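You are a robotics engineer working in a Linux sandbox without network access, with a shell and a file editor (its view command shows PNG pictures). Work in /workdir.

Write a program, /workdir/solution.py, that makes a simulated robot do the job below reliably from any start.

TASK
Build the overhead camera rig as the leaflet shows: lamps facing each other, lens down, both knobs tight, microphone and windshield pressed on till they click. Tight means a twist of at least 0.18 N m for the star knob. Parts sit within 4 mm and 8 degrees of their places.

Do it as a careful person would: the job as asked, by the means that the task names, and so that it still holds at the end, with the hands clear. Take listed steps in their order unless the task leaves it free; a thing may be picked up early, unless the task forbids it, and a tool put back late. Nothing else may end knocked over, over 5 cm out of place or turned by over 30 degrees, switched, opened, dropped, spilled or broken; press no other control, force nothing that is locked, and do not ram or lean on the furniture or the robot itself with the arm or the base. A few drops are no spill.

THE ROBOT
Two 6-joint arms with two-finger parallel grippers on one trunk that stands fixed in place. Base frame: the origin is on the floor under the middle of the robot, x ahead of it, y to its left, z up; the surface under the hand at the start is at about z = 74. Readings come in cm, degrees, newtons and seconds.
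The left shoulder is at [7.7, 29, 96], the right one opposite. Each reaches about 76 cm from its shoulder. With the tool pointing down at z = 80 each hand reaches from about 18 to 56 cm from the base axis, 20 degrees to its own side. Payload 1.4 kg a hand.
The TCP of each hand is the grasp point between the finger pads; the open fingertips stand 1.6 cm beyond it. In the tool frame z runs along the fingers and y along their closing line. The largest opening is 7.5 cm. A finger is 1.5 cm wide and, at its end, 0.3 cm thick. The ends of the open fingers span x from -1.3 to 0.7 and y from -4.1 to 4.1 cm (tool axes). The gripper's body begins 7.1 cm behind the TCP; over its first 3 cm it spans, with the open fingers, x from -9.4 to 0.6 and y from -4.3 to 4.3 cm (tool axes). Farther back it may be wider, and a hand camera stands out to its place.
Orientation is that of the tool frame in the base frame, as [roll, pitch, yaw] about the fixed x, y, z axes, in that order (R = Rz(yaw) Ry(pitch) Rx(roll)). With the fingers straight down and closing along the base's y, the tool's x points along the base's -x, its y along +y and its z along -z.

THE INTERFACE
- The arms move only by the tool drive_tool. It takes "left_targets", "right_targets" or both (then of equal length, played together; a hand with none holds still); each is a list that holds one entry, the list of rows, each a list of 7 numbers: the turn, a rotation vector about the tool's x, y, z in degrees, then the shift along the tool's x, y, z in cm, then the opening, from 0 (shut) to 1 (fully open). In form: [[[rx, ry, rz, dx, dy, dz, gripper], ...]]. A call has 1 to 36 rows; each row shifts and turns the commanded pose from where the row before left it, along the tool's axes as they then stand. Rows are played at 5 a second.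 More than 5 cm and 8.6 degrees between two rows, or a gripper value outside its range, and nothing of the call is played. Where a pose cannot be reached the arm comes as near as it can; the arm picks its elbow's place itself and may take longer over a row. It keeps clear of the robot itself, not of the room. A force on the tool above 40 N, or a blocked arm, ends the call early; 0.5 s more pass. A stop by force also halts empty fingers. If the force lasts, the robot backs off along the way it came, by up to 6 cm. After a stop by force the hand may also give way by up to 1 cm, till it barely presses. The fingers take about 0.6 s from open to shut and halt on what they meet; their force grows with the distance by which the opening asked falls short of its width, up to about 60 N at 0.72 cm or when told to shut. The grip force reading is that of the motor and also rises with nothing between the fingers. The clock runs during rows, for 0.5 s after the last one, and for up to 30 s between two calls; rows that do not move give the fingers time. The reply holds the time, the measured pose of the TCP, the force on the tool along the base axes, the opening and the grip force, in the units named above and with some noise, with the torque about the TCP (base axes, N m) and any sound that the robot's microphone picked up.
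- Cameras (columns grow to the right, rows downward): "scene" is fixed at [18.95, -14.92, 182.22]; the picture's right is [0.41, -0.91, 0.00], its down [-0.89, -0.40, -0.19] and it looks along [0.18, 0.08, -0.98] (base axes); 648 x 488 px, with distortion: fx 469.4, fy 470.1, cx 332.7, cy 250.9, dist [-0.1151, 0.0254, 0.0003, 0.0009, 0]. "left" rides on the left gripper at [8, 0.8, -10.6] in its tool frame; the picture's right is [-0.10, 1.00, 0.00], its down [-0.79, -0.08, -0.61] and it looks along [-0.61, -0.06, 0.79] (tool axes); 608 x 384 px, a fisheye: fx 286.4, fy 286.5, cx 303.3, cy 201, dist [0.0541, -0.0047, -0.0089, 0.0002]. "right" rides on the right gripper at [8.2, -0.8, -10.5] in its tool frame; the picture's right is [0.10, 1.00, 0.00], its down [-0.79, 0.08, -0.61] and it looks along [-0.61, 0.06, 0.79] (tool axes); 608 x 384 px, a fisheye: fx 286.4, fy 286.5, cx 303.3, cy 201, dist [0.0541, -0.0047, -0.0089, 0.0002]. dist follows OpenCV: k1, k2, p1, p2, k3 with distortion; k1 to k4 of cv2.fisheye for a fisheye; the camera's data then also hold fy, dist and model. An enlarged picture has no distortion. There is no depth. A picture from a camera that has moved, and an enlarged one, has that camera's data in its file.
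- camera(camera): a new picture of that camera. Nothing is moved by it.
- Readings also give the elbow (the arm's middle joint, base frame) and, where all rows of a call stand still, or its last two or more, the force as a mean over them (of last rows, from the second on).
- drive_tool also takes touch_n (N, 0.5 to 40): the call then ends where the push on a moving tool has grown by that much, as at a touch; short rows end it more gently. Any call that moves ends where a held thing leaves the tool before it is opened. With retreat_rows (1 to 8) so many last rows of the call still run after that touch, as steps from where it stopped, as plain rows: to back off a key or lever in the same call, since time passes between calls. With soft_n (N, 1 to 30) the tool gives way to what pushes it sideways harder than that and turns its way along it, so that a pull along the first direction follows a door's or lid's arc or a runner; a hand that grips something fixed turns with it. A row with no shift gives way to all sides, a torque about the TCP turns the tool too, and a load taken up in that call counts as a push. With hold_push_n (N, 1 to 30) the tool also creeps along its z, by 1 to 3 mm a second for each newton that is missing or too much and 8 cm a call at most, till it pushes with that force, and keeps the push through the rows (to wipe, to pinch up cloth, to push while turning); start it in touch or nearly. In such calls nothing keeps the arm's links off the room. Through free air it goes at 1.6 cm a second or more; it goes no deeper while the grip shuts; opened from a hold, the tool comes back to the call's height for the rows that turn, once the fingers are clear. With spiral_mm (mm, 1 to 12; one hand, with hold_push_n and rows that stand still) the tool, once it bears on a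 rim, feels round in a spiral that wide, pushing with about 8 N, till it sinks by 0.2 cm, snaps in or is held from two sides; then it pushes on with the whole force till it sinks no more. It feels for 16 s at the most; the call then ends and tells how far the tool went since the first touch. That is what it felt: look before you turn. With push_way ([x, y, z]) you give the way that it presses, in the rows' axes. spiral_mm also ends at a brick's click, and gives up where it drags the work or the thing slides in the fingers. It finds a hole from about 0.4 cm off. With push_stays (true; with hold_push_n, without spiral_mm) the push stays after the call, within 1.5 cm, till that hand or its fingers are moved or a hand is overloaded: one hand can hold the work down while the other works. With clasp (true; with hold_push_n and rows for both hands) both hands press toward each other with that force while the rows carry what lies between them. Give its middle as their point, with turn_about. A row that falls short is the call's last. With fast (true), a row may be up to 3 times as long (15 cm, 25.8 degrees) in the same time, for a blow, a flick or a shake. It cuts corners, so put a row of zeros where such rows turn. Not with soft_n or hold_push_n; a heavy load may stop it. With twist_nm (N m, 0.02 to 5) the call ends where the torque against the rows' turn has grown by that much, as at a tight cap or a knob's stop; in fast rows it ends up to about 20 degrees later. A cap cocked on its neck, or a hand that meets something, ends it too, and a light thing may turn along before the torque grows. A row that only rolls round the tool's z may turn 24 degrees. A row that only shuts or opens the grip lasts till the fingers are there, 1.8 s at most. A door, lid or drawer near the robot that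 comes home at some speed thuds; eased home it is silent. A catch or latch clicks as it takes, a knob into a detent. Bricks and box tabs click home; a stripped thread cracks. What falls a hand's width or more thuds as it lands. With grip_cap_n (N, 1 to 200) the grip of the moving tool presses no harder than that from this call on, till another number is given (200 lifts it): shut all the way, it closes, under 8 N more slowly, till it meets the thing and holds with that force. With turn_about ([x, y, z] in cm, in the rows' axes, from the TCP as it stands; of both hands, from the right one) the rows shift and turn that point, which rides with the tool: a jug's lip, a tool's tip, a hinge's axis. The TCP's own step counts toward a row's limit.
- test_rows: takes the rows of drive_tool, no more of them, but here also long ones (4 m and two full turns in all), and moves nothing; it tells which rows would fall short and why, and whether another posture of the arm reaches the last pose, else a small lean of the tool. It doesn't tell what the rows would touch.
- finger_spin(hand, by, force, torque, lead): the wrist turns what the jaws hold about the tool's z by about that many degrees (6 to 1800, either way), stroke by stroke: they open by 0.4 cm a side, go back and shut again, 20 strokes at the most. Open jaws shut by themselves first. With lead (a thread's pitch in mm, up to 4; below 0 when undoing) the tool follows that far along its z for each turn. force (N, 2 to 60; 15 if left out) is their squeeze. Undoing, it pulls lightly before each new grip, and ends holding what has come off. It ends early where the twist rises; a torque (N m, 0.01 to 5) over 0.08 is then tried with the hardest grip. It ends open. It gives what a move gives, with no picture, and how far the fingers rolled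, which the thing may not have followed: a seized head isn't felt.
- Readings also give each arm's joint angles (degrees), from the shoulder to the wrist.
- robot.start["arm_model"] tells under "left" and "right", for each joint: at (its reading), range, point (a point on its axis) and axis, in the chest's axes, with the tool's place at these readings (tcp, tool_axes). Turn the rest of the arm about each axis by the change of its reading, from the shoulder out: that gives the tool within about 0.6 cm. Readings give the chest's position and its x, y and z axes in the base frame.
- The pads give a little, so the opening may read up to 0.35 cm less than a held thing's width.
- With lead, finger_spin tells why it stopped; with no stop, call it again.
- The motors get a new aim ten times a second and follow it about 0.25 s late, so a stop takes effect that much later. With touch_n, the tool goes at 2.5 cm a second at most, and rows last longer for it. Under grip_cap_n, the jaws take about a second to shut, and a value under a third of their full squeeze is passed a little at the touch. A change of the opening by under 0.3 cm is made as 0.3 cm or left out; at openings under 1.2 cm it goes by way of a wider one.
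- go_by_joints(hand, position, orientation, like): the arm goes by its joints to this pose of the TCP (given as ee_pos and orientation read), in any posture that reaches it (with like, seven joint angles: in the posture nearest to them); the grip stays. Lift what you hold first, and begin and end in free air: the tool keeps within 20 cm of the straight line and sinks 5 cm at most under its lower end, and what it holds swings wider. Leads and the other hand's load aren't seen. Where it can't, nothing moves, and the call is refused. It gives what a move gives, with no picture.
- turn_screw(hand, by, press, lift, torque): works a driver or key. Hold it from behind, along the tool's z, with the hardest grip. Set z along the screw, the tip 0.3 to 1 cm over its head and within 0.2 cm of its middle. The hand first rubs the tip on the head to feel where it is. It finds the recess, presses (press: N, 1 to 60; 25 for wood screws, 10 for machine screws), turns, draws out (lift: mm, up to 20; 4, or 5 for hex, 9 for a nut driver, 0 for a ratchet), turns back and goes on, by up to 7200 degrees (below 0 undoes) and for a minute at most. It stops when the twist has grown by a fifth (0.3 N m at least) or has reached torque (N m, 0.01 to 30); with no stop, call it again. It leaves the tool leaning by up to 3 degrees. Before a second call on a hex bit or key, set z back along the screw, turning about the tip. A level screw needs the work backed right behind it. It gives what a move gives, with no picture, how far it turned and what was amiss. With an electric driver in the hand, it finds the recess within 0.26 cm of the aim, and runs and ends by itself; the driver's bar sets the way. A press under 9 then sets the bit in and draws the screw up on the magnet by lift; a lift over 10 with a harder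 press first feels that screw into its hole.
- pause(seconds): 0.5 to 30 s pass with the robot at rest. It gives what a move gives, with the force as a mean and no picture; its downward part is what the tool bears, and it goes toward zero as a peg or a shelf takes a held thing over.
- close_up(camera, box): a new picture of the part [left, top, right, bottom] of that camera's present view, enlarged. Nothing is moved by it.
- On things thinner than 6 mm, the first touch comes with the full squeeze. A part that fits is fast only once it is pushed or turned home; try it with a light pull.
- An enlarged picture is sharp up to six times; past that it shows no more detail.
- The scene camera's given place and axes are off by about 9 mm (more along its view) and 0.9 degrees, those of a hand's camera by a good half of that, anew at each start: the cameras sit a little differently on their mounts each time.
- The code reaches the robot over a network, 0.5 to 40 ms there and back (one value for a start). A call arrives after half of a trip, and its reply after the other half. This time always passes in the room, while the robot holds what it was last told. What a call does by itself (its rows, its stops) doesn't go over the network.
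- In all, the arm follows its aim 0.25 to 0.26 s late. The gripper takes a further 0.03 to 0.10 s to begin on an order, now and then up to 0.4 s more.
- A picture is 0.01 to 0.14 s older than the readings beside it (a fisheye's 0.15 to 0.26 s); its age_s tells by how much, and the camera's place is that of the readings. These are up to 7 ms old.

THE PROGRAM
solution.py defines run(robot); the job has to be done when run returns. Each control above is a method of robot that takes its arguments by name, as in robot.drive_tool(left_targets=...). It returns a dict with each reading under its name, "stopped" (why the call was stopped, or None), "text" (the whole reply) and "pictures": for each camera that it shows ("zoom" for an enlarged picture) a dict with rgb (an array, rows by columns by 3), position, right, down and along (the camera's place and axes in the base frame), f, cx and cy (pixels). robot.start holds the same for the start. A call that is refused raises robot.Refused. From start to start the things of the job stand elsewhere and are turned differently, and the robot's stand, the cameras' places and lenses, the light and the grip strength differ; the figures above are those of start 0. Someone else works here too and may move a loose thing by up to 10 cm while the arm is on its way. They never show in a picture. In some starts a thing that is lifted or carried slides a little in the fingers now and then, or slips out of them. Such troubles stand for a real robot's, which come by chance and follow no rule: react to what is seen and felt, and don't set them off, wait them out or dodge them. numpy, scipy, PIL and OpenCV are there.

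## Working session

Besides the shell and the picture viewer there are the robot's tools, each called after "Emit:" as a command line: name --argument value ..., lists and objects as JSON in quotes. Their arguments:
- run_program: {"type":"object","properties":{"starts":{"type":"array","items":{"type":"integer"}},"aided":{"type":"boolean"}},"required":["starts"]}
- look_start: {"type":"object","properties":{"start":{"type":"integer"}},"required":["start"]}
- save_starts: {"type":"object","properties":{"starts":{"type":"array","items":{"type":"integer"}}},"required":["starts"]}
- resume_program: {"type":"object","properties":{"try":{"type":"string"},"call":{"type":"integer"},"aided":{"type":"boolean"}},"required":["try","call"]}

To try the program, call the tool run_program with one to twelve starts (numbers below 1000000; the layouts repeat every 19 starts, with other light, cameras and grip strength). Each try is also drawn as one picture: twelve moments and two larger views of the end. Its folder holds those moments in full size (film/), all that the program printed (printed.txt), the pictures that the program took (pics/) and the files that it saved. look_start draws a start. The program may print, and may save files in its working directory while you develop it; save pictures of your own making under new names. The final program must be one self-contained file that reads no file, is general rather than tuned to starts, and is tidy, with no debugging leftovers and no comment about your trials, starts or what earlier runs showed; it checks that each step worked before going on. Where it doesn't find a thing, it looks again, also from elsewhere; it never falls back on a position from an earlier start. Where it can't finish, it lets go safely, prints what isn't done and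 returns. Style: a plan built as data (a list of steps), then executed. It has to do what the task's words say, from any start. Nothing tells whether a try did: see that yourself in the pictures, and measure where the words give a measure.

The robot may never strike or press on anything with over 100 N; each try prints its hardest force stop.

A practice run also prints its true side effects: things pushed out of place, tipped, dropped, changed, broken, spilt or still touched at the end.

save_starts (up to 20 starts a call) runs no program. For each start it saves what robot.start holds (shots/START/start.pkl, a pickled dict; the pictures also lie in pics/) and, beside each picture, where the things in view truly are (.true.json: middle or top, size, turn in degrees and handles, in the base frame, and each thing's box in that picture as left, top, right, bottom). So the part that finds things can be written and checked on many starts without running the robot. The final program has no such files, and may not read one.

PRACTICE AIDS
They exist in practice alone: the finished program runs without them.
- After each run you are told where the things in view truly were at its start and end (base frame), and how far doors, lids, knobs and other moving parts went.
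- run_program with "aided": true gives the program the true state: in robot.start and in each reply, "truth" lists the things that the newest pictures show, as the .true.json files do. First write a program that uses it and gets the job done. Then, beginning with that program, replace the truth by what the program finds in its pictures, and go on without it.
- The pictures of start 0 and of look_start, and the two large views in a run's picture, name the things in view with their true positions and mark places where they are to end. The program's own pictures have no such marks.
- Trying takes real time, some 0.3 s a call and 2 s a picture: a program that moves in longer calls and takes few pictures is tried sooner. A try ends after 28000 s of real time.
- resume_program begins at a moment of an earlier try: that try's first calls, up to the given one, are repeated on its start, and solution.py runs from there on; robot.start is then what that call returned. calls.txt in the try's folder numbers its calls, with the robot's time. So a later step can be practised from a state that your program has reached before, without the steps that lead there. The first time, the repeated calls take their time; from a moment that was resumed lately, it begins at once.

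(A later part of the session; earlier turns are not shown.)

```bash
cd /workdir && cat dev/src/f_plan.py
```

```text
# ---------------------------------------------------------------------------------- planning

PEDESTAL = Shape(black=[box((-10, 16.5), 96, (78, 86.3))] + twice([lathe((6.5, 86), (6.5, 101), sides=8)], 6, 30))
CELLS = np.arange(0, 100.0), np.arange(-85, 85.0), np.arange(0, 50.0) + TABLE
APPROACH = 4.5      # the hand comes in and leaves along its fingers from at least this far
SPARE = 1.8         # the fingers open this much wider than a part to take it
RELEASE = 1.0       # and this much to let it go
LIFT = 3.0          # a part is lifted straight up at least this far
HOVER = 0.8         # and lined up this far above its seat's mouth
STOPOVER_COST = 1.5
MARGIN = 2.5        # on its way an arm keeps this far from everything
SWEEP = np.array([.7, .7, .55, .45, .35, .2])   # about how far the hand sweeps per degree of each joint


def apart(balls, bulk):
    """Roughly, the least distance between each set of balls and an arm's bulk."""
    radii = balls[..., 3].reshape(-1, balls.shape[-2]).max(0, initial=0)
    balls = balls[..., (radii > 1.5) | (np.arange(len(radii)) % 5 == 0), :][..., None, :]
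    return (length(balls[..., :3] - bulk[:, :3]) - balls[..., 3] - bulk[:, 3]).min((-1, -2))


class Scene:
    """All that the arms have to keep clear of."""

    def __init__(self, arms):
        self.arms, self.things = arms, []
        self.shunned = []       # tool poses at which the present step has failed
        self.clutter = grid(*CELLS)[..., 2] - TABLE - 17
        self.free_table = np.zeros(self.clutter.shape[:2], bool)

    def furnish(self, height, bare):
        """Takes in the clutter's heights and the bare table, both given on the floor plan."""
        cells = np.moveaxis((grid(*CELLS[:2]) - [axis[0] for axis in FLOOR_PLAN]) / CELL, -1, 0)
        height = ndimage.map_coordinates(ndimage.maximum_filter(height, 2), cells, order=0, mode='nearest')
        self.clutter = ndimage.distance_transform_edt(CELLS[2] - TABLE >= height[..., None]) - .5
        self.free_table = ndimage.map_coordinates(bare, cells, order=0)

    def distance(self, points, ignore=(), within=5.0):
        """The distance from points to the nearest fixed or loose thing, where it is less than `within`."""
        cell = (points - [axis[0] for axis in CELLS]).T
        nearest = ndimage.map_coordinates(self.clutter, cell, order=1, mode='nearest')
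        shapes = [(t.world, t.shape) for t in self.things if not any(t.rides_on(other) for other in ignore)]
        for T, shape in shapes + [(np.eye(4), PEDESTAL)]:
            corners = apply(T, shape.bounds)
            low, high = corners.min(0), corners.max(0)
            near = True
            for axis in range(3):
                near = near & (np.abs(points[:, axis] - (low + high)[axis] / 2) < (high - low)[axis] / 2 + within)
            if near.any():
                nearest[near] = np.minimum(nearest[near], shape.distance(apply(inv(T), points[near])))
        return nearest

    def other(self, arm):
        return self.arms[self.arms[0] is arm]

    def clearance(self, arm, q, gap, ignore=(), load=None, other_arm=True):
        """The least distance between the arm and anything else, for each set of joint angles (3 cm at most)."""
        balls = arm.balls(q, gap, load)
        points, radii = balls[..., :3].reshape(-1, 3), balls[..., 3].ravel()
        nearest = np.minimum(self.distance(points, [*ignore, arm.tool], radii + 3), points[:, 2] - TABLE) - radii
        nearest = nearest.reshape(balls.shape[:-1]).min(-1)
        if load is not None:
            nearest = np.minimum(nearest, arm.room_for(load, q))
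        return np.minimum(nearest, np.minimum(apart(balls, self.other(arm).bulk()) - 2.5, 3) if other_arm else 3)

    def rate(self, arm, T, gap, ways, ignore):
        """The cost of working at each tool pose in T; infinite where it can't be done.

        `ways` lead from T to further poses that have to be free as well, and it costs more to work under something.
        The other arm will make room."""
        lean = angle_between(T[:, :3, 2], -UP)
        slant = np.abs(90 - angle_between(T[:, :3, 1], UP))
        cost = np.where((lean < 100) & (slant < 16), lean / 60 + slant / 6, np.inf)
        gap = np.minimum(np.broadcast_to(gap, cost.shape), FULL_GAP)
        room, clear = np.full(len(T), 90.0), np.full(len(T), 3.0)
        stations = [T] + [way(T) for way in ways]

        def room_at(poses):
            live, distance = np.flatnonzero(np.isfinite(cost)), np.zeros(len(T))
            for some in np.array_split(live, len(live) // 1500 + 1) if len(live) else ():
                distance[some] = self.clearance(arm, arm.solve(poses[some]), gap[some], ignore, other_arm=False)
            return distance

        for poses in stations:
            live = np.isfinite(cost)
            room[live] = np.minimum(room[live], arm.slack(arm.solve(poses[live])))
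            cost[room < 2] = np.inf
        for poses in stations:
            clear = np.minimum(clear, room_at(poses))
            cost[clear < .08] = np.inf
        for height in 6, 9:
            cost += 2.5 * (room_at(raised(height)(T)) < 0)
        for failed in self.shunned:
            cost += 6 * (length(delta(failed, T) / [15, 15, 15, 25, 25, 25]) < 1)
        return cost + 8 / np.maximum(room, 1) + .3 / np.maximum(clear, .01)


def backed(distance):
    return lambda T: T @ at(z=-distance)


def raised(height):
    return lambda T: at(z=height) @ T


def standoff(shape, holds, gap):
    """How far the open hand has to back off from each hold of a shape to be well clear of it."""
    distances = APPROACH + 1.5 * np.arange(5)
    balls = finger_balls(np.minimum(gap, FULL_GAP))
    clear = [(shape.distance(apply(backed(d)(holds), balls[..., :3])) - balls[..., 3]).min(-1) > 1.2 for d in distances[:-1]]
    return distances[np.argmax(clear + [np.ones_like(clear[0])], axis=0)]


def ways_out(shape, holds, gap, count):
    """The ways by which `count` tool poses, which repeat these holds of a shape, are reached and left."""
    distance = np.resize(standoff(shape, holds, gap), count)
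    return [backed(distance / 2), backed(distance)]


def swung(axis, angle):
    """Turns poses about the z axis of the frame `axis`."""
    return lambda T: axis @ rz(angle) @ inv(axis) @ T


@dataclass
class Options:
    """For each hold of a part: what it costs one arm at one place, and the tool's pose for it."""
    cost: np.ndarray
    tool: np.ndarray


def rate_holds(scene, arm, thing, poses, ways, spare, chosen=slice(None), extra=0.0):
    """Rates the (chosen) holds of a thing at the best of several like poses, which may cost extra."""
    G, width, _ = [a[chosen] for a in thing.kind.holds]
    T = combine(poses, G)
    ways = ways + ways_out(thing.shape, G, width + spare, len(T))
    cost = scene.rate(arm, T, np.tile(width, len(poses)) + spare, ways, [thing]).reshape(len(poses), -1)
    cost += np.reshape(extra, (-1, 1))
    return Options(cost.min(0), T.reshape(len(poses), -1, 4, 4)[cost.argmin(0), np.arange(len(G))])


def rate_picks(scene, arm, thing, askew=0, spare=SPARE):
    """Rates the holds of a thing where it lies. Each number `askew` adds other ways to put the hand a little off them."""
    limits = (.2, .2, .4, 3, 3, 11 * spare) if thing.parent is None else (0, 0, .2, 5, 5, 5)
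    offsets = np.random.default_rng(askew).uniform((-1, -1, 0, -1, -1, -1), 1, (20 if askew else 0, 6)) * limits
    if thing.flat:
        offsets[:, 2:5] = 0
    offsets, middle = np.vstack([np.zeros(6), offsets]), pose(thing.middle)
    poses = combine(middle @ motion(offsets) @ inv(middle), thing.world @ thing.kind.symmetries)
    extra = np.repeat(length(offsets * (5, 5, 5, .3, .3, .25)), thing.kind.folds) + 2 * (spare < SPARE)
    return rate_holds(scene, arm, thing, poses, [raised(LIFT)], spare, extra=extra)


def seat_poses(kind, seat):
    return seat @ (rz(np.arange(0, 360, 15)) if kind is KNOB else kind.symmetries)


def seat_ways(kind, seat):
    """Where else the hand has to get with a part at its seat: above it, and round with a knob."""
    return [raised(kind.depth + HOVER)] + [swung(seat, -a) for a in (30, 60) if kind is KNOB]


def rate_seats(scene, arm, thing, seat):
    return rate_holds(scene, arm, thing, seat_poses(thing.kind, seat), seat_ways(thing.kind, seat), RELEASE)


def free_spots(scene, thing, count=9):
    """Places on the table or on the rig's mat with room for a thing, spread over where the arms work well."""
    rig = next(t for t in scene.things if t.kind is BASE)
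    spots = grid(np.arange(22, 56, 2), np.arange(-48, 49, 2), [TABLE]).reshape(-1, 3)
    spots = np.vstack([spots, apply(rig.world, [-.6, 0, MAT])])
    size = thing.shape.radius
    ring = apply(rz(np.arange(0, 360, 30)), [size + 1.5, 0, 0])
    cells = np.round((spots[:, None] + ring)[..., :2] - [CELLS[0][0], CELLS[1][0]]).astype(int)
    on_table = scene.free_table[cells[..., 0], cells[..., 1]].all(1)
    room = scene.distance(spots + .8 * UP, [thing], 12) - size
    room[-1] = scene.distance(spots[-1:] + 2 * UP, [thing, rig], 12)[0] - size if size < 4.5 else 0
    from_arm = np.hypot(spots[:, 0] - 6, np.abs(spots[:, 1]) - 30)
    merit = np.where(on_table & (room > 2), np.minimum(room, 7) - np.abs(from_arm - 35) / 4, -np.inf)
    chosen = []
    while len(chosen) < count and np.isfinite(merit.max()):
        chosen.append(spots[merit.argmax()])
        merit[length(spots - chosen[-1]) < 9] = -np.inf
    return chosen


def stopovers(scene, thing, rests=None):
    """Poses in which a thing can be set down to be taken anew; unless told otherwise, upright or as it usually lies."""
    kind = thing.kind
    if rests is None:
        rests = [R for R in kind.rests if R is kind.rests[0] or R[2, 2] > .99]
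    return [pose(spot) @ rz(yaw) @ thing.shape.resting(R) for spot in free_spots(scene, thing)
            for R in rests for yaw in np.arange(0, kind.period(R), 30)]


def shortlist(cost, count=24):
    """The indices of a spread of the cheaper finite costs."""
    order = np.argsort(cost)[:np.isfinite(cost).sum()]
    return order[np.unique((np.linspace(0, 1, count) ** 2 * (len(order) - 1)).astype(int))] if len(order) else order


def cheapest_at(scene, thing, poses, costs, spare):
    """For each pose of a thing: the least of the given costs per arm and hold plus the cost of using it there."""
    best = np.full(len(poses), np.inf), [None] * len(poses)
    for arm, cost in costs.items():
        chosen = shortlist(cost)
        if not len(chosen) or not len(poses):
            continue
        G, width, _ = [a[chosen] for a in thing.kind.holds]
        turns = thing.kind.symmetries[::3 if thing.kind.round else 1]
        T = combine(combine(poses, turns), G)
        ways = [raised(LIFT), ways_out(thing.shape, G, width + spare, len(T))[1]]
        total = scene.rate(arm, T, np.resize(width, len(T)) + spare, ways, [thing])
        total = total.reshape(len(poses), len(turns), -1).min(1) + cost[chosen]
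        for i in np.flatnonzero(total.min(1) < best[0]):
            best[0][i], best[1][i] = total[i].min(), (arm, chosen[total[i].argmin()])
    return best


@dataclass
class Leg:
    """One carry: the arm, its hold of the part, where it takes it, and a stopover unless it ends in the seat."""
    cost: float
    arm: Arm = None
    hold: np.ndarray = None
    width: float = 0
    gap: float = 0
    pick: np.ndarray = None
    stopover: np.ndarray = None


def plan_carry(scene, thing, seat, by_then=nullcontext, direct=True):
    """The first leg of the best way to bring a thing to its seat. `by_then` gives the scene for the last leg.

    A thing that lies too far from upright for that is turned part of the way, and left to tip over."""
    def leg(cost, arm, i, stopover=None):
        return Leg(cost, arm, G[i], width[i], width[i] + spare, picks[arm].tool[i], stopover)

    def by_way_of(poses):
        there, how = cheapest_at(scene, thing, poses, {arm: picks[arm].cost + hold_cost for arm in picks}, RELEASE)
        return [leg(cost + STOPOVER_COST, *way, T) for cost, way, T in zip(there, how, poses) if way]

    G, width, hold_cost = thing.kind.holds
    with by_then():
        seats = {arm: rate_seats(scene, arm, thing, seat).cost + hold_cost for arm in scene.arms}
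    legs = [Leg(np.inf)]
    for askew, spare in enumerate(SPARE * np.array([1, 1, .5, 1, 1, .5, 1, 1, 2, 2.5, 2, 2.5])):
        picks = {arm: rate_picks(scene, arm, thing, askew, spare) for arm in scene.arms}
        for arm in scene.arms if direct else ():
            total = picks[arm].cost + seats[arm]
            legs.append(leg(total.min(), arm, total.argmin()))
        least = min(p.cost.min() for p in picks.values()) + min(c.min() for c in seats.values())
        if least + STOPOVER_COST + 2 < min(each.cost for each in legs):
            firsts = by_way_of(stopovers(scene, thing))
            with by_then():
                onward = cheapest_at(scene, thing, [first.stopover for first in firsts], seats, SPARE)[0]
            legs += [replace(first, cost=first.cost + cost) for first, cost in zip(firsts, onward)]
            if not firsts and thing.world[2, 2] < .5:
                tilts = [a for a in (30, 55, 100, 110) if a < angle_between(thing.world[:3, 2], UP) - 30]
                tilted = by_way_of(stopovers(scene, thing, [turn(axis, way * a) for axis in (0, 1) for way in (1, -1) for a in tilts]))
                legs += [replace(first, cost=first.cost + 12 - 12 * first.stopover[2, 2]) for first in tilted]
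        best = min(legs, key=lambda each: each.cost)
        if best.cost < least + 12 + 5 * askew:
            break
    return best


def plan_path(scene, arm, goal):
    """Joint angles to pass through on the way to `goal`, and the distance that the arm keeps from things on it.

    Free ways are grown out of both ends till two can be joined. The longer that takes, the closer they may pass."""
    ends, random = np.array([arm.q, goal]), np.random.default_rng(0)
    room = scene.clearance(arm, ends, arm.gap, load=arm.held)

    def headway(starts, stops):
        """Which share of each straight way is free."""
        counts = (length((stops - starts) * SWEEP) / min(margin, 1.2)).astype(int) + 2
        shares, leg = np.concatenate([np.linspace(0, 1, n) for n in counts]), np.repeat(np.arange(len(counts)), counts)
        q = stops[leg] - (stops - starts)[leg] * (1 - shares[:, None])
        needed = np.minimum((room - .15 + length((q[:, None] - ends) * SWEEP) / 6).min(1), margin)
        free = scene.clearance(arm, q, arm.gap, load=arm.held) >= needed
        return np.minimum.reduceat(np.where(free, 1, shares - 1 / (counts[leg] - 1)), counts.cumsum() - counts)

    def grown(ways):
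        """Further ways that go on from the outermost ones: up and back along the fingers, later also at random."""
        tips = np.array([way[-1] for way in ways])
        rarity = (length((tips[:, None] - tips) * SWEEP) < 4).sum(1) ** -2.0
        chosen = random.choice(len(ways), 50, p=rarity / rarity.sum())
        plain = random.random(50) < 1 / (1 + generation)
        up, back = plain * random.random((2, 50)) ** 2
        jolts = motion(random.normal(size=(50, 6)) * [4, 4, 4, 10, 10, 10] * ~plain[:, None])
        tips = tips[chosen]
        aims = arm.solve(raised(20 * up)(backed(10 * back)(arm.correction @ arm.true_pose(tips) @ jolts)))
        steps = (aims - tips) * headway(tips, aims).clip(0)[:, None]
        usable = (arm.slack(tips + steps) > 3) & (length(steps * SWEEP) > .8)
        return [np.vstack([ways[i], tip]) for i, tip in compress(zip(chosen, tips + steps), usable)]

    def shortened(route):
        if len(route) < 3:
            return list(route)
        return [route[0], *shortened(route[1 + np.flatnonzero(headway(route[0], route[1:]) == 1).max(initial=0):])]

    outward, inward = [ends[:1]], [ends[1:]]
    for generation, margin in enumerate([MARGIN] * 4 + [1.6] * 4 + [.9] * 8 if room[1] > -1 else []):
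        pairs = np.unique(random.integers(0, [len(outward), len(inward)], (96, 2)), axis=0)
        routes = [(np.vstack([outward[i], inward[j][::-1]]), outward[i][-1], inward[j][-1]) for i, j in pairs]
        routes.sort(key=lambda route: length(np.diff(route[0], axis=0) * SWEEP).sum())
        for first in range(0, len(routes), 12):
            some, starts, stops = zip(*routes[first:first + 12])
            for route in compress(some, headway(np.array(starts), np.array(stops)) == 1):
                return shortened(route), margin
        outward, inward = outward + grown(outward), inward + grown(inward)
        if generation > 1: note('   ways', len(outward), len(inward), np.ptp(arm.true_pose(np.array([w[-1] for w in inward]))[:, :3, 3], axis=0), level=4)  #dbg
    raise Mishap('there is no free way for the arm')


def plan_lookout(scene, arm, points, elsewhere):
    """Joint angles from which the arm's camera has a good view of some points, well away from the other arm."""
    other, spot = scene.other(arm), points.mean(0)
    q = np.random.default_rng(0).uniform([-35, -30, 50, -10, 50, -80], [70, 50, 135, 82, 130, 80], (30000, 6))
    q = np.vstack([arm.q, q])
    cameras = arm.camera_pose(q, arm.errors)
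    off_centre = arm.lens.project(apply(inv(cameras), spot)) - arm.lens.centre + [0, 95]
    sight = cameras[:, :3, 3] - spot
    merit = 30 / np.maximum(length(sight), 22) - length((q - arm.q) * SWEEP) / 250
    for viewer in [other] * int(length(other.tool.T[:3, 3] - spot) < 20) + [arm] * elsewhere:
        merit *= .3 + length(np.cross(unit(sight), unit(viewer.camera.world[:3, 3] - spot)))
    fitting = np.flatnonzero((np.abs(off_centre) < [160, 45]).all(1) & (cameras[:, 2, 3] > TABLE + 16))
    balls = arm.balls(q[fitting], arm.gap)
    low = (balls[..., 2] - balls[..., 3]).min(1) < TABLE + 11
    fitting = fitting[~low & (apart(balls, other.bulk()) > 7) & (arm.slack(q[fitting]) > 5)]
    fitting = fitting[np.argsort(-merit[fitting])[:600]]
    fitting = fitting[scene.clearance(arm, q[fitting], arm.gap) > 2.9]
    if not len(fitting):
        return None
    eyes = cameras[fitting, None, :3, 3]
    lines = points + np.linspace(.1, .95, 30)[:, None, None, None] * (eyes - points)
    blocked = (scene.distance(lines.reshape(-1, 3), [other.tool], 1) < 0).reshape(lines.shape[:-1]).any(0)
    blocked |= screened(eyes, points, np.vstack([other.balls(other.q, other.gap), other.screen()]))
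    blocked |= ~arm.lens.shows(arm.lens.project(apply(inv(cameras[fitting]), points)), np.array([75, 10]))
    merit = merit[fitting] * (1.05 - blocked.mean(1)) ** 2
    note('   lookout', arm.name, len(fitting), merit.max(), 1 - blocked.mean(1)[merit.argmax()], length(sight[fitting[merit.argmax()]]), level=2)  #dbg
    return q[fitting[merit.argmax()]]
```

```bash
cd /workdir && cat dev/src/h_eyes.py dev/src/b_parts.py
```

```text
# Joint angles, alike for both arms: where an arm waits and watches, and from where it surveys the table.
PARK = np.array([-5, -10, 94, 76, 84, -35.0])
ASIDE = np.array([-25, 7, 82, 76, 70, -50.0])
SURVEY = np.array([ASIDE, (-24, -24, 114, 77, 88, 10), (-8, -24, 114, 75, 70, 18), (14, -27, 115, 76, 90, 3),
                   (17, -19, 111, 57, 84, -6), (38, 5, 83, 78, 90, 10), (42, 28, 55, 78, 100, 45),
                   (8, 25, 62, 76, 85, -25), PARK])


class Surveyor(Driver):
    """Finds out where things are, and where the arms truly are."""

    def __init__(self, robot):
        super().__init__(robot)
        self.rig, self.surveys, self.stale, self.last_goal = None, 0, False, np.eye(4)
        self.letdowns = []      # where a close look did not show the kind of thing that was expected
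        self.foreign = np.False_    # where on the floor plan there are things that are no parts of the rig

    def all_of(self, kind):
        return [thing for thing in self.scene.things if thing.kind is kind]

    def sight_fingers(self, arm):
        """Measures how the camera sits on the hand."""
        tips = apply(arm.tool.T, box((-3, 1), 9, (-2, 1.6)))
        for points, reaches in ((None, (1.6, 1, .6, .3, .1)), (tips, (.2, .1, .05))):
            prior = {arm.camera: spread(arm.camera, (.4, .3, .7), .4, arm.camera.world)}
            result = fit([self.look(arm, points)], [arm.fingers], [], prior, reaches)
        if result.support[arm.fingers] < .5:
            arm.camera.T = arm.given_mount
            return
        arm.mount_sighting = arm.camera.T, result.covariance(arm.camera) + np.diag([.03] * 3 + [.1] * 3) ** 2

    def sight_rig(self, wide):
        """Where the rig is seen from a wide view and a close one; and the camera's pose on it, with its covariance."""
        T = spot_rig(wide)
        if T is None:
            return None
        rig, close = Thing(BASE, T), self.look(wide.arm, apply(T, BASE.shape.bounds)).freeze()
        result = fit([close], [rig], [], {close.camera: spread(close.camera, 2, 3)}, (.3, .15, .08, .05))
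        relative = inv(T) @ close.camera.T
        return (T, relative, result.covariance(close.camera)) if result.support[rig] > .45 else None

    def survey(self):
        """Looks the table over from many sides, calibrates the arms, and finds whatever is not yet known.

        Each further survey looks from other places."""
        views, sightings = [], []
        places = SURVEY + min(self.surveys, 1) * np.random.default_rng(self.surveys).uniform(-8, 8, SURVEY.shape)
        self.surveys += 1
        arms = [arm for arm in self.arms if arm.held is None or arm.held.shape.radius < 6]
        for arm in arms:
            self.travel(arm, PARK)
        for arm in arms:
            for q in places:
                if self.surveys > 1 and min(arm.slack(q), self.scene.clearance(arm, q, arm.gap, load=arm.held)) < MARGIN:
                    continue
                self.travel(arm, q)
                if arm.mount_sighting is None:
                    self.sight_fingers(arm)
                view = self.look(arm).freeze()
                view.classes = classify(view, self.arms)
                views.append(view)
                if self.rig is None and (sighting := self.sight_rig(view)):
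                    sightings.append((view, *sighting))
            self.travel(arm, PARK)
        if self.rig is None:
            self.calibrate(sightings)
        for view in views:
            view.camera.T = view.arm.camera_pose(view.q, view.arm.errors)
        keep('survey', views)  #dbg
        self.take_stock(Evidence(views, self.rig, self.foreign))
        self.stale = False

    def calibrate(self, sightings):
        """Places the rig, and fits the arms to it."""
        if len(sightings) < 4:
            raise Mishap('the base of the rig is not found')
        x, y, yaw = np.median([(*T[:2, 3], np.arctan2(T[1, 0], T[0, 0])) for _, T, _, _ in sightings], 0)
        self.rig = Thing(BASE, at(x, y, TABLE) @ rz(np.degrees(yaw)))
        self.scene.things.append(self.rig)
        for _ in range(3):
            self.rig.T = at(*-np.mean([arm.errors[:2] for arm in self.arms], 0)) @ self.rig.T
            for arm in self.arms:
                arm.sightings = [(view.q, self.rig.T @ relative, covariance)
                                 for view, _, relative, covariance in sightings if view.arm is arm]
                arm.learn()
        for arm in self.arms:  #dbg
            note(arm.name, len(arm.sightings), arm.errors, np.abs([delta(arm.camera_pose(q, arm.errors), T) for q, T, _ in arm.sightings]).max(0))  #dbg
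        note('rig', self.rig.T[:2, 3], np.degrees(self.rig.T[1, 0]))  #dbg

    def take_stock(self, evidence):
        """Forgets the loose things that are not where they were, and searches for all that are missing."""
        self.follow_rig(evidence)
        for thing in [thing for thing in self.scene.things if thing.stance in (on_table, in_slot)]:
            was = thing.T
            if self.match(evidence, thing, [was]) < .35:
                self.lose(thing)
            elif length(delta(was, thing.T)[:3]) < .5:
                thing.T = was
        for thing in self.scene.things:
            evidence.take(thing)
        for i, kind in enumerate(INVENTORY):
            if len(self.all_of(kind)) <= INVENTORY[:i].count(kind) and (thing := self.search(evidence, kind)):
                self.scene.things.append(thing)
                evidence.take(thing)
        height, bare = evidence.clutter()
        self.scene.furnish(height, bare)
        if len(self.scene.things) > len(INVENTORY):
            self.foreign = height > 0

    def follow_rig(self, evidence):
        """Finds the rig anew if it has been moved."""
        found = Thing(BASE, self.rig.T, None, on_table)
        views, parts = evidence.best_views(found.middle), [thing for thing in self.scene.things if thing is not self.rig]
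        poses = chain([found.T], (T for view in views if (T := spot_rig(view)) is not None))
        result, _ = best_fit(views, [found], parts, {}, (1.2, .7, .4, .2, .1), poses, enough=.5)
        shift = delta(self.rig.T, found.T) * [1, 1, 0, 0, 0, 1]
        note('   rig', result.support[found], result.poorest[found], shift)  #dbg
        if result.support[found] > .5 and length(shift * [1, 1, 0, 0, 0, .3]) > .7:
            self.rig.T = self.rig.T @ motion(shift)

    def match(self, evidence, thing, poses):
        """Fits a thing to the survey's views from the best of some poses, and tells how well they bear it out."""
        views = evidence.best_views(thing.middle)
        result, rivals = best_fit(views, [thing], self.scene.things, {}, (1.2, .7, .4, .2, .1), poses)
        thing.rivals = (rivals or thing.rivals)[:4]
        return result.support[thing]

    def candidates(self, evidence, kind):
        """Things of a kind where there may be one, each with a score and its likely poses."""
        for block in self.all_of(BLOCK_OF.get(kind)):
            filled = [thing.T[0, 3] for thing in self.scene.things if thing.parent is block]
            yield from [(1, Thing(kind, slot, block, in_slot), [slot])
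                        for slot in SLOTS if all(abs(x - slot[0, 3]) > 1 for x in filled)]
        yield from ((score, Thing(kind, poses[0], None, on_table), poses)
                    for score, poses in evidence.guesses(kind) if score > .35)

    def search(self, evidence, kind):
        """The best match for a kind of thing among all that is not yet accounted for, or None."""
        best, merit = None, 0
        for score, thing, poses in self.candidates(evidence, kind):
            if .8 * score < merit:
                break
            support = self.match(evidence, thing, poses)
            if thing.parent is None and .25 < support < .66 and (support + .15) * score > merit:
                support = self.match(evidence, thing, thing.variants())
            note(f'   {kind.name} {thing.world[:2, 3].round(1)} score {score:.2f} support {support:.2f}', level=3)  #dbg
            score *= .6 ** sum(other is kind and length(spot - thing.middle) < 3 for other, spot in self.letdowns)
            if support > .3 and score * support > merit:
                best, merit = thing, score * support
        note(kind.name, best and best.world[:2, 3], round(merit, 2), level=2)  #dbg
        return best

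    def bodies(self):
        return self.scene.things + [part for arm in self.arms for part in (arm.fingers, arm.palm)]

    def reach(self, arm, T):
        """Brings the tool to the true pose T, once the other arm has made room."""
        other, self.last_goal = self.scene.other(arm), T
        arm.correct(arm.bent_pose())
        for rest in (PARK, ASIDE):
            self.travel(other, rest)
            if apart(arm.balls(arm.solve(T), arm.gap, arm.held), other.bulk()) > 6:
                break
        try:
            self.travel(arm, arm.solve(T))
        except Mishap:
            self.scene.shunned.append(T)
            raise

    def watch(self, arm, points, elsewhere=False):
        """Brings the arm to where its camera has a good view of the points, if there is such a place."""
        q = plan_lookout(self.scene, arm, points, elsewhere)
        if q is not None:
            with suppress(Mishap):
                self.travel(arm, q)

    def locate(self, view):
        """Corrects a hand's pose by what a wide view shows of the rig, and refines the arm's calibration."""
        arm, view = view.arm, copy(view).freeze()
        prior = {view.camera: 6 * arm.uncertainty(np.eye(4))}
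        result = fit([view], [self.rig], self.bodies(), prior, (1.4, .8, .4, .2, .1))
        note('   locate', arm.name, result.support[self.rig], delta(arm.tool.T, view.camera.T @ inv(arm.camera.T)), level=2)  #dbg
        if result.support[self.rig] > .55:
            arm.sightings.append((arm.q, view.camera.T, result.covariance(view.camera)))
            arm.learn()
            arm.correct(view.camera.T @ inv(arm.camera.T))
        arm.located = True

    def shown_to(self, arm, regions):
        """Those of the regions that lie in the open before the arm's camera."""
        eye, screen = arm.camera.world[:3, 3], self.scene.other(arm).screen()
        return [points for points in regions if arm.lens.shows(arm.pixels(points.mean(0)), 20)
                and length(points.mean(0) - eye) < 50 and not screened(eye, points, screen).all()]

    def measure(self, things, regions, reaches, poses, enough=1.0):
        """Fits things, and the hands' poses, to views of some regions. Gives None if the first thing is not seen."""
        thing, things, views = things[0], list(dict.fromkeys([*things, self.rig])), []
        for arm in self.arms:
            if arm.held is thing or self.shown_to(arm, regions):
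                views.append(self.look(arm))
                if not arm.located:
                    self.locate(views[-1])
                views += [self.look(arm, points) for points in self.shown_to(arm, regions)]
        if not views:
            return None
        priors = {view.arm.tool: view.arm.uncertainty(inv(view.arm.camera.T)) for view in views}
        priors.update({other: other.stance(other) for other in things[1:] if other.stance})
        before = {frame: frame.T for frame in (thing, *priors)}
        result, _ = best_fit(views, things, self.bodies(), priors, reaches, poses, enough)
        note('   measure', thing.kind.name, np.array([result.clearest[t] for t in things]), result.poorest[thing], 'moved', delta(before[thing], thing.T), *[f'{a.name} {delta(before[a.tool], a.tool.T)}' for a in self.arms if a.tool in before], level=2)  #dbg
        snap(thing.kind.name, views, things, self.bodies())  #dbg
        if result.clearest[thing] < .5:
            for frame, T in before.items():
                frame.T = T
            return None
        for arm in self.arms:
            arm.correct(arm.tool.T)
            if arm.held is thing: note('      lash', arm.name, arm.q, arm.lead, 100 * (joints_for(arm.side, inv(arm.footing(arm.errors)) @ arm.tool.T) - joints_for(arm.side, inv(arm.footing(arm.errors)) @ arm.bent_pose())), arm.strain, level=3)  #dbg
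        return result

    def lose(self, thing):
        """Forgets a thing, and all that stands on it, so that it is searched for anew."""
        self.scene.things = [other for other in self.scene.things if not other.rides_on(thing)]
        self.stale = True
        thing.attach(None)
        for arm in self.arms:
            if arm.held is thing:
                arm.held = None

    def doubt(self, thing):
        """Forgets a thing that is not as it seemed, so that other places are favoured in the next search."""
        self.letdowns.append((thing.kind, thing.middle))
        self.lose(thing.parent if thing.stance is in_slot else thing)

    def confirm(self, thing):
        """Looks closely whether a loose thing is still where it was, and refines its pose."""
        things, reaches = [thing] + [thing.parent] * (thing.parent is not None), (1, .5, .25, .12, .06)
        result = self.measure(things, [thing.region], reaches, [thing.T, *thing.rivals])
        if thing.parent is None and not (result and result.clearest[thing] > .62):
            result = self.measure(things, [thing.region], (1.6, *reaches), thing.variants())
        if not result:
            self.doubt(thing)
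            raise Mishap(f'the {thing.kind.name} is no longer where it was')
        thing.rivals = []


# ------------------------------------------------------------------------------------- parts

FINGERTIP = np.array([[.6, 0, 1.6], [-.75, 0, 1.6]])     # its corners, in the tool's frame


def pinch(spot, width, closing, cost=0.0, above=-99.0, below=99.0, within=99.0):
    """Grasps of a spot from all around one closing line ('x', '-x', 'y', '-y' or 'z' of the part).

    The fingertips stay `above` and `below` given heights, and `within` a distance past the spot
    sideways, where a table may be. Gives each tool pose with its width and cost."""
    line = {'x': rz(90), '-x': rz(-90), 'y': rz(0), '-y': rz(180), 'z': rx(90)}[closing]
    grasps = []
    for tilt in (180,) if closing == 'z' else range(0, 360, 5):
        T = ry(tilt) @ at(z=-.4)
        tips = apply(T, FINGERTIP)
        way = np.sign(T[0, 2].round(3))
        back = max(0, (way * tips[:, 0]).max() - within)
        lowest, highest = spot[2] + np.sort(tips[:, 2])
        up = max(0, above - lowest) if T[2, 2] < .2 else min(0, below - highest)
        grasps.append((pose(spot) @ line @ at(-way * back, 0, up) @ T, width, cost))
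    return grasps


@dataclass(eq=False)
class Kind:
    """A sort of thing. Its frame has z up as it is built in, and its origin in the middle of its foot."""
    name: str
    shape: Shape
    colours: list        # the colour classes by which it is found
    folds: int           # its symmetry about z
    rests: list          # the ways it can lie on the table, the usual one first
    grasps: list = ()
    squeeze: float = 60
    depth: float = 0     # how far it sinks from first meeting its seat
    lead: float = .2     # and how far till it is sure to be in
    push: float = 8
    clicks: bool = False
    mouths: tuple = (0,)    # where along its x it meets its seat
    corner: tuple = ()      # for a close fit with no lead-in: a corner of the face that enters first

    def __post_init__(self):
        self.symmetries = rz(np.arange(self.folds) * 360 / self.folds)
        self.round = self.folds > 6
        self.rests = [self.shape.resting(R) for R in self.rests]

    def period(self, rest):
        """The least turn on the table after which it looks the same."""
        return 360 / self.folds if abs(rest[2, 2]) > .99 else 360

    @cached_property
    def holds(self):
        """The grasps in which the pads, and only they, touch the part: tool poses, widths and costs."""
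        pad = grid(np.arange(.6, -8, -.2), [1], np.arange(1.6, -6, -.2)).reshape(-1, 3)
        pad = pad[pad[:, 0] > np.interp(pad[:, 2], [-5.6, -4.3, -1.6, 1.6], [-9.4, -6.3, -3.2, -.75])]
        palm = np.array(PALM_BALLS)
        holds = []
        for T, width, cost in self.grasps:
            gaps, backs = [np.array([self.shape.outside(apply(T, pad * [1, side * y, 1])) for side in (1, -1)])
                           for y in (width / 2, width / 2 + .3)]
            patch = pad[(gaps.max(0) < .12) & (pad[:, 2] > -2)]
            room = (self.shape.distance(apply(T, palm[:, :3])) - palm[:, 3]).min()
            if len(patch) > 1 and gaps.min() > -.07 and backs.min() > .15 and room > 0:
                holds.append((T, width, cost + .5 / length(patch.std(0)) + 15 * (len(patch) < 6)))
        return tuple(map(np.array, zip(*holds)))


def star():
    """The knob's six lobes, as three crossed slabs and a round core."""
    lobe = [apply(rz([a, -a]), [r, 0, z]) for r, a in [(1.66, 3), (1.59, 9), (1.51, 15), (1.3, 30)] for z in (.7, 1.8)]
    slabs = [apply(rz([a, a + 180]), np.vstack(lobe)).reshape(-1, 3) for a in (30, 90, 150)]
    return slabs + [lathe((1.365, .7), (1.365, 1.8))]


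UPRIGHT, INVERTED = rz(0), rx(180)
MAT = 1.66      # the height of the mat on the rig's base

BASE = Kind('base', Shape(
    plate=[box(17, 32, (0, 1.65), .2)],
    pink=[box((-5.86, 4.72), 17.04, (1, MAT))],
    black=twice(walls((3.16, 3.16), (2.08, 2.08), (1.65, 5.4)), 1.94, 13),
    steel=twice([lathe((.85, 1.65), (.85, 2.55), (.58, 3), sides=4)], -5.5, 12),
    brass=[lathe((.35, 1.65), (.35, 2), (.22, 2.4), sides=16) + [6.75, -7, 0]]), ['pink'], 1, [UPRIGHT])

POST_BLOCK = Kind('post block', Shape(
    wood=[box(11.6, 5.6, (0, .56))] + twice(walls((4, 4), (2.36, 2.36), (.56, 2.76)), 3.3)), ['wood'], 2, [UPRIGHT])

FILTER_BLOCK = Kind('filter block', Shape(
    wood=[box(12.4, 4.4, (0, .56))] + twice(walls((5.6, 1.76), (4.45, .45), (.56, 2.18)), 3.3)), ['wood', 'blue'], 2, [UPRIGHT])

MICROPHONE = Kind('microphone', Shape(
    black=[lathe((1.4, 0), (1.4, 1)), lathe((1, 1), (.7, 1.3)), lathe((.7, 1), (.7, 3.4))],
    brass=[lathe((1.03, 3.4), (1.03, 3.8))],
    grey=[lathe((.7, 3.8), (.7, 5.7), (.48, 6))]), ['black', 'pale', 'wood'], 36, [ry(97), UPRIGHT],
    pinch((0, 0, 5), 1.4, 'y', above=4.2, within=.55) + pinch((0, 0, 2.3), 1.4, 'y', within=.8)
    + pinch((0, 0, .6), 2.8, 'y', above=.2, within=1.1) + pinch((0, 0, 3.6), 2.06, 'y', 1, within=.7),
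    depth=.75, push=30, clicks=True)

WINDSHIELD = Kind('windshield', Shape(
    yellow=[lathe((1.32, 0), (1.5, .3), (1.5, 2.63), (1.22, 3.34), (.61, 3.75), (.1, 3.8))],
    hole=[lathe((.76, -.01), (.76, .1))]), ['yellow'], 36, [ry(90), UPRIGHT],
    pinch((0, 0, 1.6), 3, 'y', within=1.1) + pinch((0, 0, 1.9), 3.7, 'z', 3), depth=2.2, push=30, clicks=True)

LAMP = Kind('lamp', Shape(
    black=[box(3.4, 3.4, (0, 1.9), .06), box(5, (-1.3, .6), (3.8, 8), .15), box(5, (.6, 1.35), (3.7, 4.1))]
    + twice([box((2.17, 2.5), (.6, 1.35), (4.1, 7.9)), box((1.78, 2.17), (1.04, 1.35), (4.1, 7.62))]),
    steel=[lathe((.5, 1.9), (.5, 3.8), sides=12)],
    led=[box(4.3, (.5, .62), (4.2, 7.7))]), ['black', 'wood'], 1, [UPRIGHT, rx(84), rx(-87), ry(96), ry(-96), INVERTED],
    [g for sign in ('', '-') for g in pinch((0, -.1, 6.3), 5, sign + 'x', .3, within=1)
     + pinch((0, -.1, 5.2), 5, sign + 'x', within=1)
     + pinch((0, -.35, 7.4), 1.9, sign + 'y', .7, above=6.8) + pinch((0, 0, 1), 3.4, sign + 'y', 1, above=.3)
     + pinch((0, 0, 1), 3.4, sign + 'x', 1, above=.3)], depth=1.35, push=12)

BLUE_FILTER, ORANGE_FILTER = [Kind(
    colour + ' filter', Shape(**{colour: [box(4.2, .3, (0, 5.8))]}), [like], 2, [rx(90)],
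    pinch((0, 0, 5), .3, 'y', above=4.5) + pinch((0, 0, 5), 4.2, 'x', 4, above=4.25)
    + pinch((0, 0, 5), 4.2, 'x', 15, above=4.25, within=.05),
    squeeze=30, depth=3.9, lead=.65, push=17) for colour, like in (('blue', 'blue'), ('orange', 'wood'))]

POST = Kind('post', Shape(
    steel=[np.vstack([box(2, 2, (.45, 15)), box(1.3, 1.3, (0, 0))]),
           lathe((.3, 15), (.3, 16.6), (.18, 16.8), sides=12)]), ['pale'], 4, [ry(90)],
    [g for z in (7.5, 10, 12, 13.8) for g in pinch((0, 0, z), 2, 'y', 2 / (15 - z), within=.8)], depth=3.75, push=10)

BAR = Kind('cross bar', Shape(
    steel=walls((7.05, 5.5), (4.8, 3.6), (0, 1)) + twice([box((3.5, 14.6), 2.55, (0, 1))]),
    hole=twice([lathe((.38, .9), (.38, 1.005), sides=16)], 13)), ['pale'], 2, [UPRIGHT],
    [g for x in (0, 2, -2) for g in pinch((x, 0, .5), 5.5, 'y', .6 * abs(x), above=.15)]
    + [g for x in (5.5, -5.5) for g in pinch((x, 0, .5), 2.55, 'y', 5, above=.15)]
    + [g for y in (2.7, -2.7) for g in pinch((0, y, .5), 7.05, 'x', 11, above=.15)], depth=1.8, mouths=(-13, 13))

KNOB = Kind('star knob', Shape(
    black=[lathe((.9, 0), (.9, .7))] + star()), ['black'], 6, [UPRIGHT, INVERTED, rx(90)],
    pinch((0, 0, 1.2), 3.3, 'y', 0, .35, 1.6) + pinch((0, 0, 1.2), 3, 'x', 30, .35, 1.6, 1.1), depth=.85, push=5)

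CRADLE = Kind('cradle', Shape(
    red=walls((6.7, 4.9), (6, 4.22), (1.4, 2.4)) + walls((6.7, 4.9), (2.74, 2.74), (1, 1.4))
    + walls((4.6, 3.4), (2.74, 2.74), (0, 1))), ['red'], 2, [UPRIGHT, INVERTED, rx(90), ry(90)],
    pinch((0, 0, 1.8), 4.9, 'y', 0, 1.35, 2.15) + pinch((0, 0, 1.8), 6.7, 'x', 1.5, 1.35, 2.15),
    depth=1, push=5, corner=(2.3, 1.7, 0))

CAMERA = Kind('camera', Shape(
    white=[box(5.8, 4, (1, 3.79), .4)], screen=[box(4.4, 3, (3.6, 3.8))],
    black=[lathe((1.2, 0), (1.2, 1))]), ['pale', 'black'], 2, [UPRIGHT, INVERTED, rx(90), ry(90)],
    pinch((0, 0, 2.8), 4, 'y', 0, 2.4, 3.4) + pinch((0, 0, 2.8), 5.8, 'x', .3, 2.4, 3.4),
    depth=1, push=5, corner=(2.9, 2, 1))


# What is to be found, the more striking things first, and the blocks in whose slots some of them stand.
INVENTORY = [POST_BLOCK, POST, POST, FILTER_BLOCK, BLUE_FILTER, ORANGE_FILTER, CRADLE, WINDSHIELD, BAR, LAMP, LAMP,
             CAMERA, MICROPHONE, KNOB, KNOB]
BLOCK_OF = {POST: POST_BLOCK, BLUE_FILTER: FILTER_BLOCK, ORANGE_FILTER: FILTER_BLOCK}
SLOTS = at([-3.3, 3.3], 0, .6)


class Thing(Frame):
    """A thing on the table or in the rig. Its stance gives the covariance with which it may lie off its pose."""

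    def __init__(self, kind, T, parent=None, stance=None):
        super().__init__(T, parent, kind.shape)
        self.kind, self.stance = kind, stance
        self.rivals = []        # other poses that a closer look may yet bear out
        self.origins = []       # where it has lain on the table
        self.hold = None        # the tool's pose on it, as it was last meant to be taken
        self.entered = False    # whether it stands straight in its seat's mouth, or deeper
        self.turned = 0         # how far it has been screwed on

    @property
    def middle(self):
        return apply(self.world, self.shape.middle)

    @property
    def region(self):
        return self.middle + 1.2 * (apply(self.world, self.shape.bounds) - self.middle)

    @property
    def flat(self):
        """Whether it lies so low that the fingertips have to touch the table to take it."""
        return np.ptp(self.region[:, 2]) < .8

    def variants(self):
        """Its pose, and other ways in which it could lie on the same spot."""
        spot, radius = at(*self.middle[:2], apply(self.world, self.shape.corners)[:, 2].min()), self.shape.radius
        poses = spot @ rz(np.array([0, -45, 45, -90, 90]) / radius) @ inv(spot) @ self.world
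        if radius > 6:
            return list(combine(poses, at([0, -1.5, 1.5, 0, 0], [0, 0, 0, -.8, .8])))
        return [*poses, *[spot @ rz(yaw) @ R for R in self.kind.rests for yaw in np.arange(0, self.kind.period(R), 30)]]
```

```bash
cd /workdir && dev/st 036_start180 300 365 | cut -c1-260
```

```text
300 sink 17 [.37 .3 .17 .3 -.72 .31] [1.4 . 19.2]
301 relax [24.57 35.9 85.94 53.1 88.41 28.32] [-.05 4.58 3.23 -4.17 2.19 -.47] [-.04 -.61 -.1 .34 -.26 -.04] [.06 .19 -.55 -.28 -.06 .1] [-.35 -.23 -.08]
305 measure blue filter [.71 .89 .93] .71 moved [.01 -.1 -.06 -.78 .18 -1.09] left [.02 -. -.01 -.02 -.05 .] right [-.1 -.01 .01 .01 .04 .01]
305 sunk [.02 -.07 .03 -.83 -.28 -.98] 0
311 measure blue filter [.8 .9 .95] .76 moved [.02 . -. .09 -.08 .63] left [-.01 .02 .01 .05 .02 .01] right [-.04 -.04 -.02 -.11 -.25 .02]
311 seated [.03 -.07 .02 -.74 -.36 -.36]
311 == orange filter
312 lookout right 552 1.44 1.0 20.88
315 measure orange filter [.82 .8 .9] .82 moved [-.02 -.18 -.01 1.11 -.42 .39] right [-. -. -. -.01 .02 .01]
315 leg right 3.15 width .3 lean 19.88 20.0 hold [-.14 . 6.21] via None
319 measure orange filter [.88 .84 .73] .88 moved [.03 .07 -. .66 .18 .15] right [-.15 .02 .19 -.07 -.16 -.08]
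324 shut .21 for .3
325 best pose 1.64
326 >> right hand out of reach, approached as far as the arm can: row 13 (row 13: the arm can't take that pose from this posture; short by 1.1 cm and 1.0 degrees)
326 lookout left 79 1.13 1.0 30.77
331 measure orange filter [.67 .91 .9] .67 moved [-1.83 -.05 .26 .24 .62 1.23] left [-.17 -.07 .07 -. .28 .05] right [.13 -.41 .35 .49 -.08 -.08]
337 measure orange filter [.75 .91 .89] .6 moved [.04 .01 .06 .16 .39 -.26] left [-.01 .05 .06 .08 -.01 .02] right [. -.1 .04 -.32 .06 .26]
337 line up .9 [.03 -.01 4.63 .21 -.26 -.15] [.08 -.17 . .98 .59 -.35]
345 measure orange filter [.75 .91 .88] .67 moved [-. -. -.03 -.03 -.02 -.06] left [-.01 .02 .02 .04 .02 .] right [.1 -.07 .01 -.08 .06 -.01]
345 line up .6 [-.22 -.09 4.45 .2 .02 .02] [-.1 -.08 -.07 .07 .02 .45]
348 >> right hand out of reach, approached as far as the arm can: row 1 (row 1: the arm can't take that pose from this posture; short by .5 cm and 1.0 degrees)
349 blocked [13.53 9.53 -14.01] [2.7 2. .8]
349 MISHAP the hand has met something
349 best pose inf
349 best pose inf
349 MISHAP the orange filter cannot be put there as it is held
349 best pose inf
349 best pose inf
```

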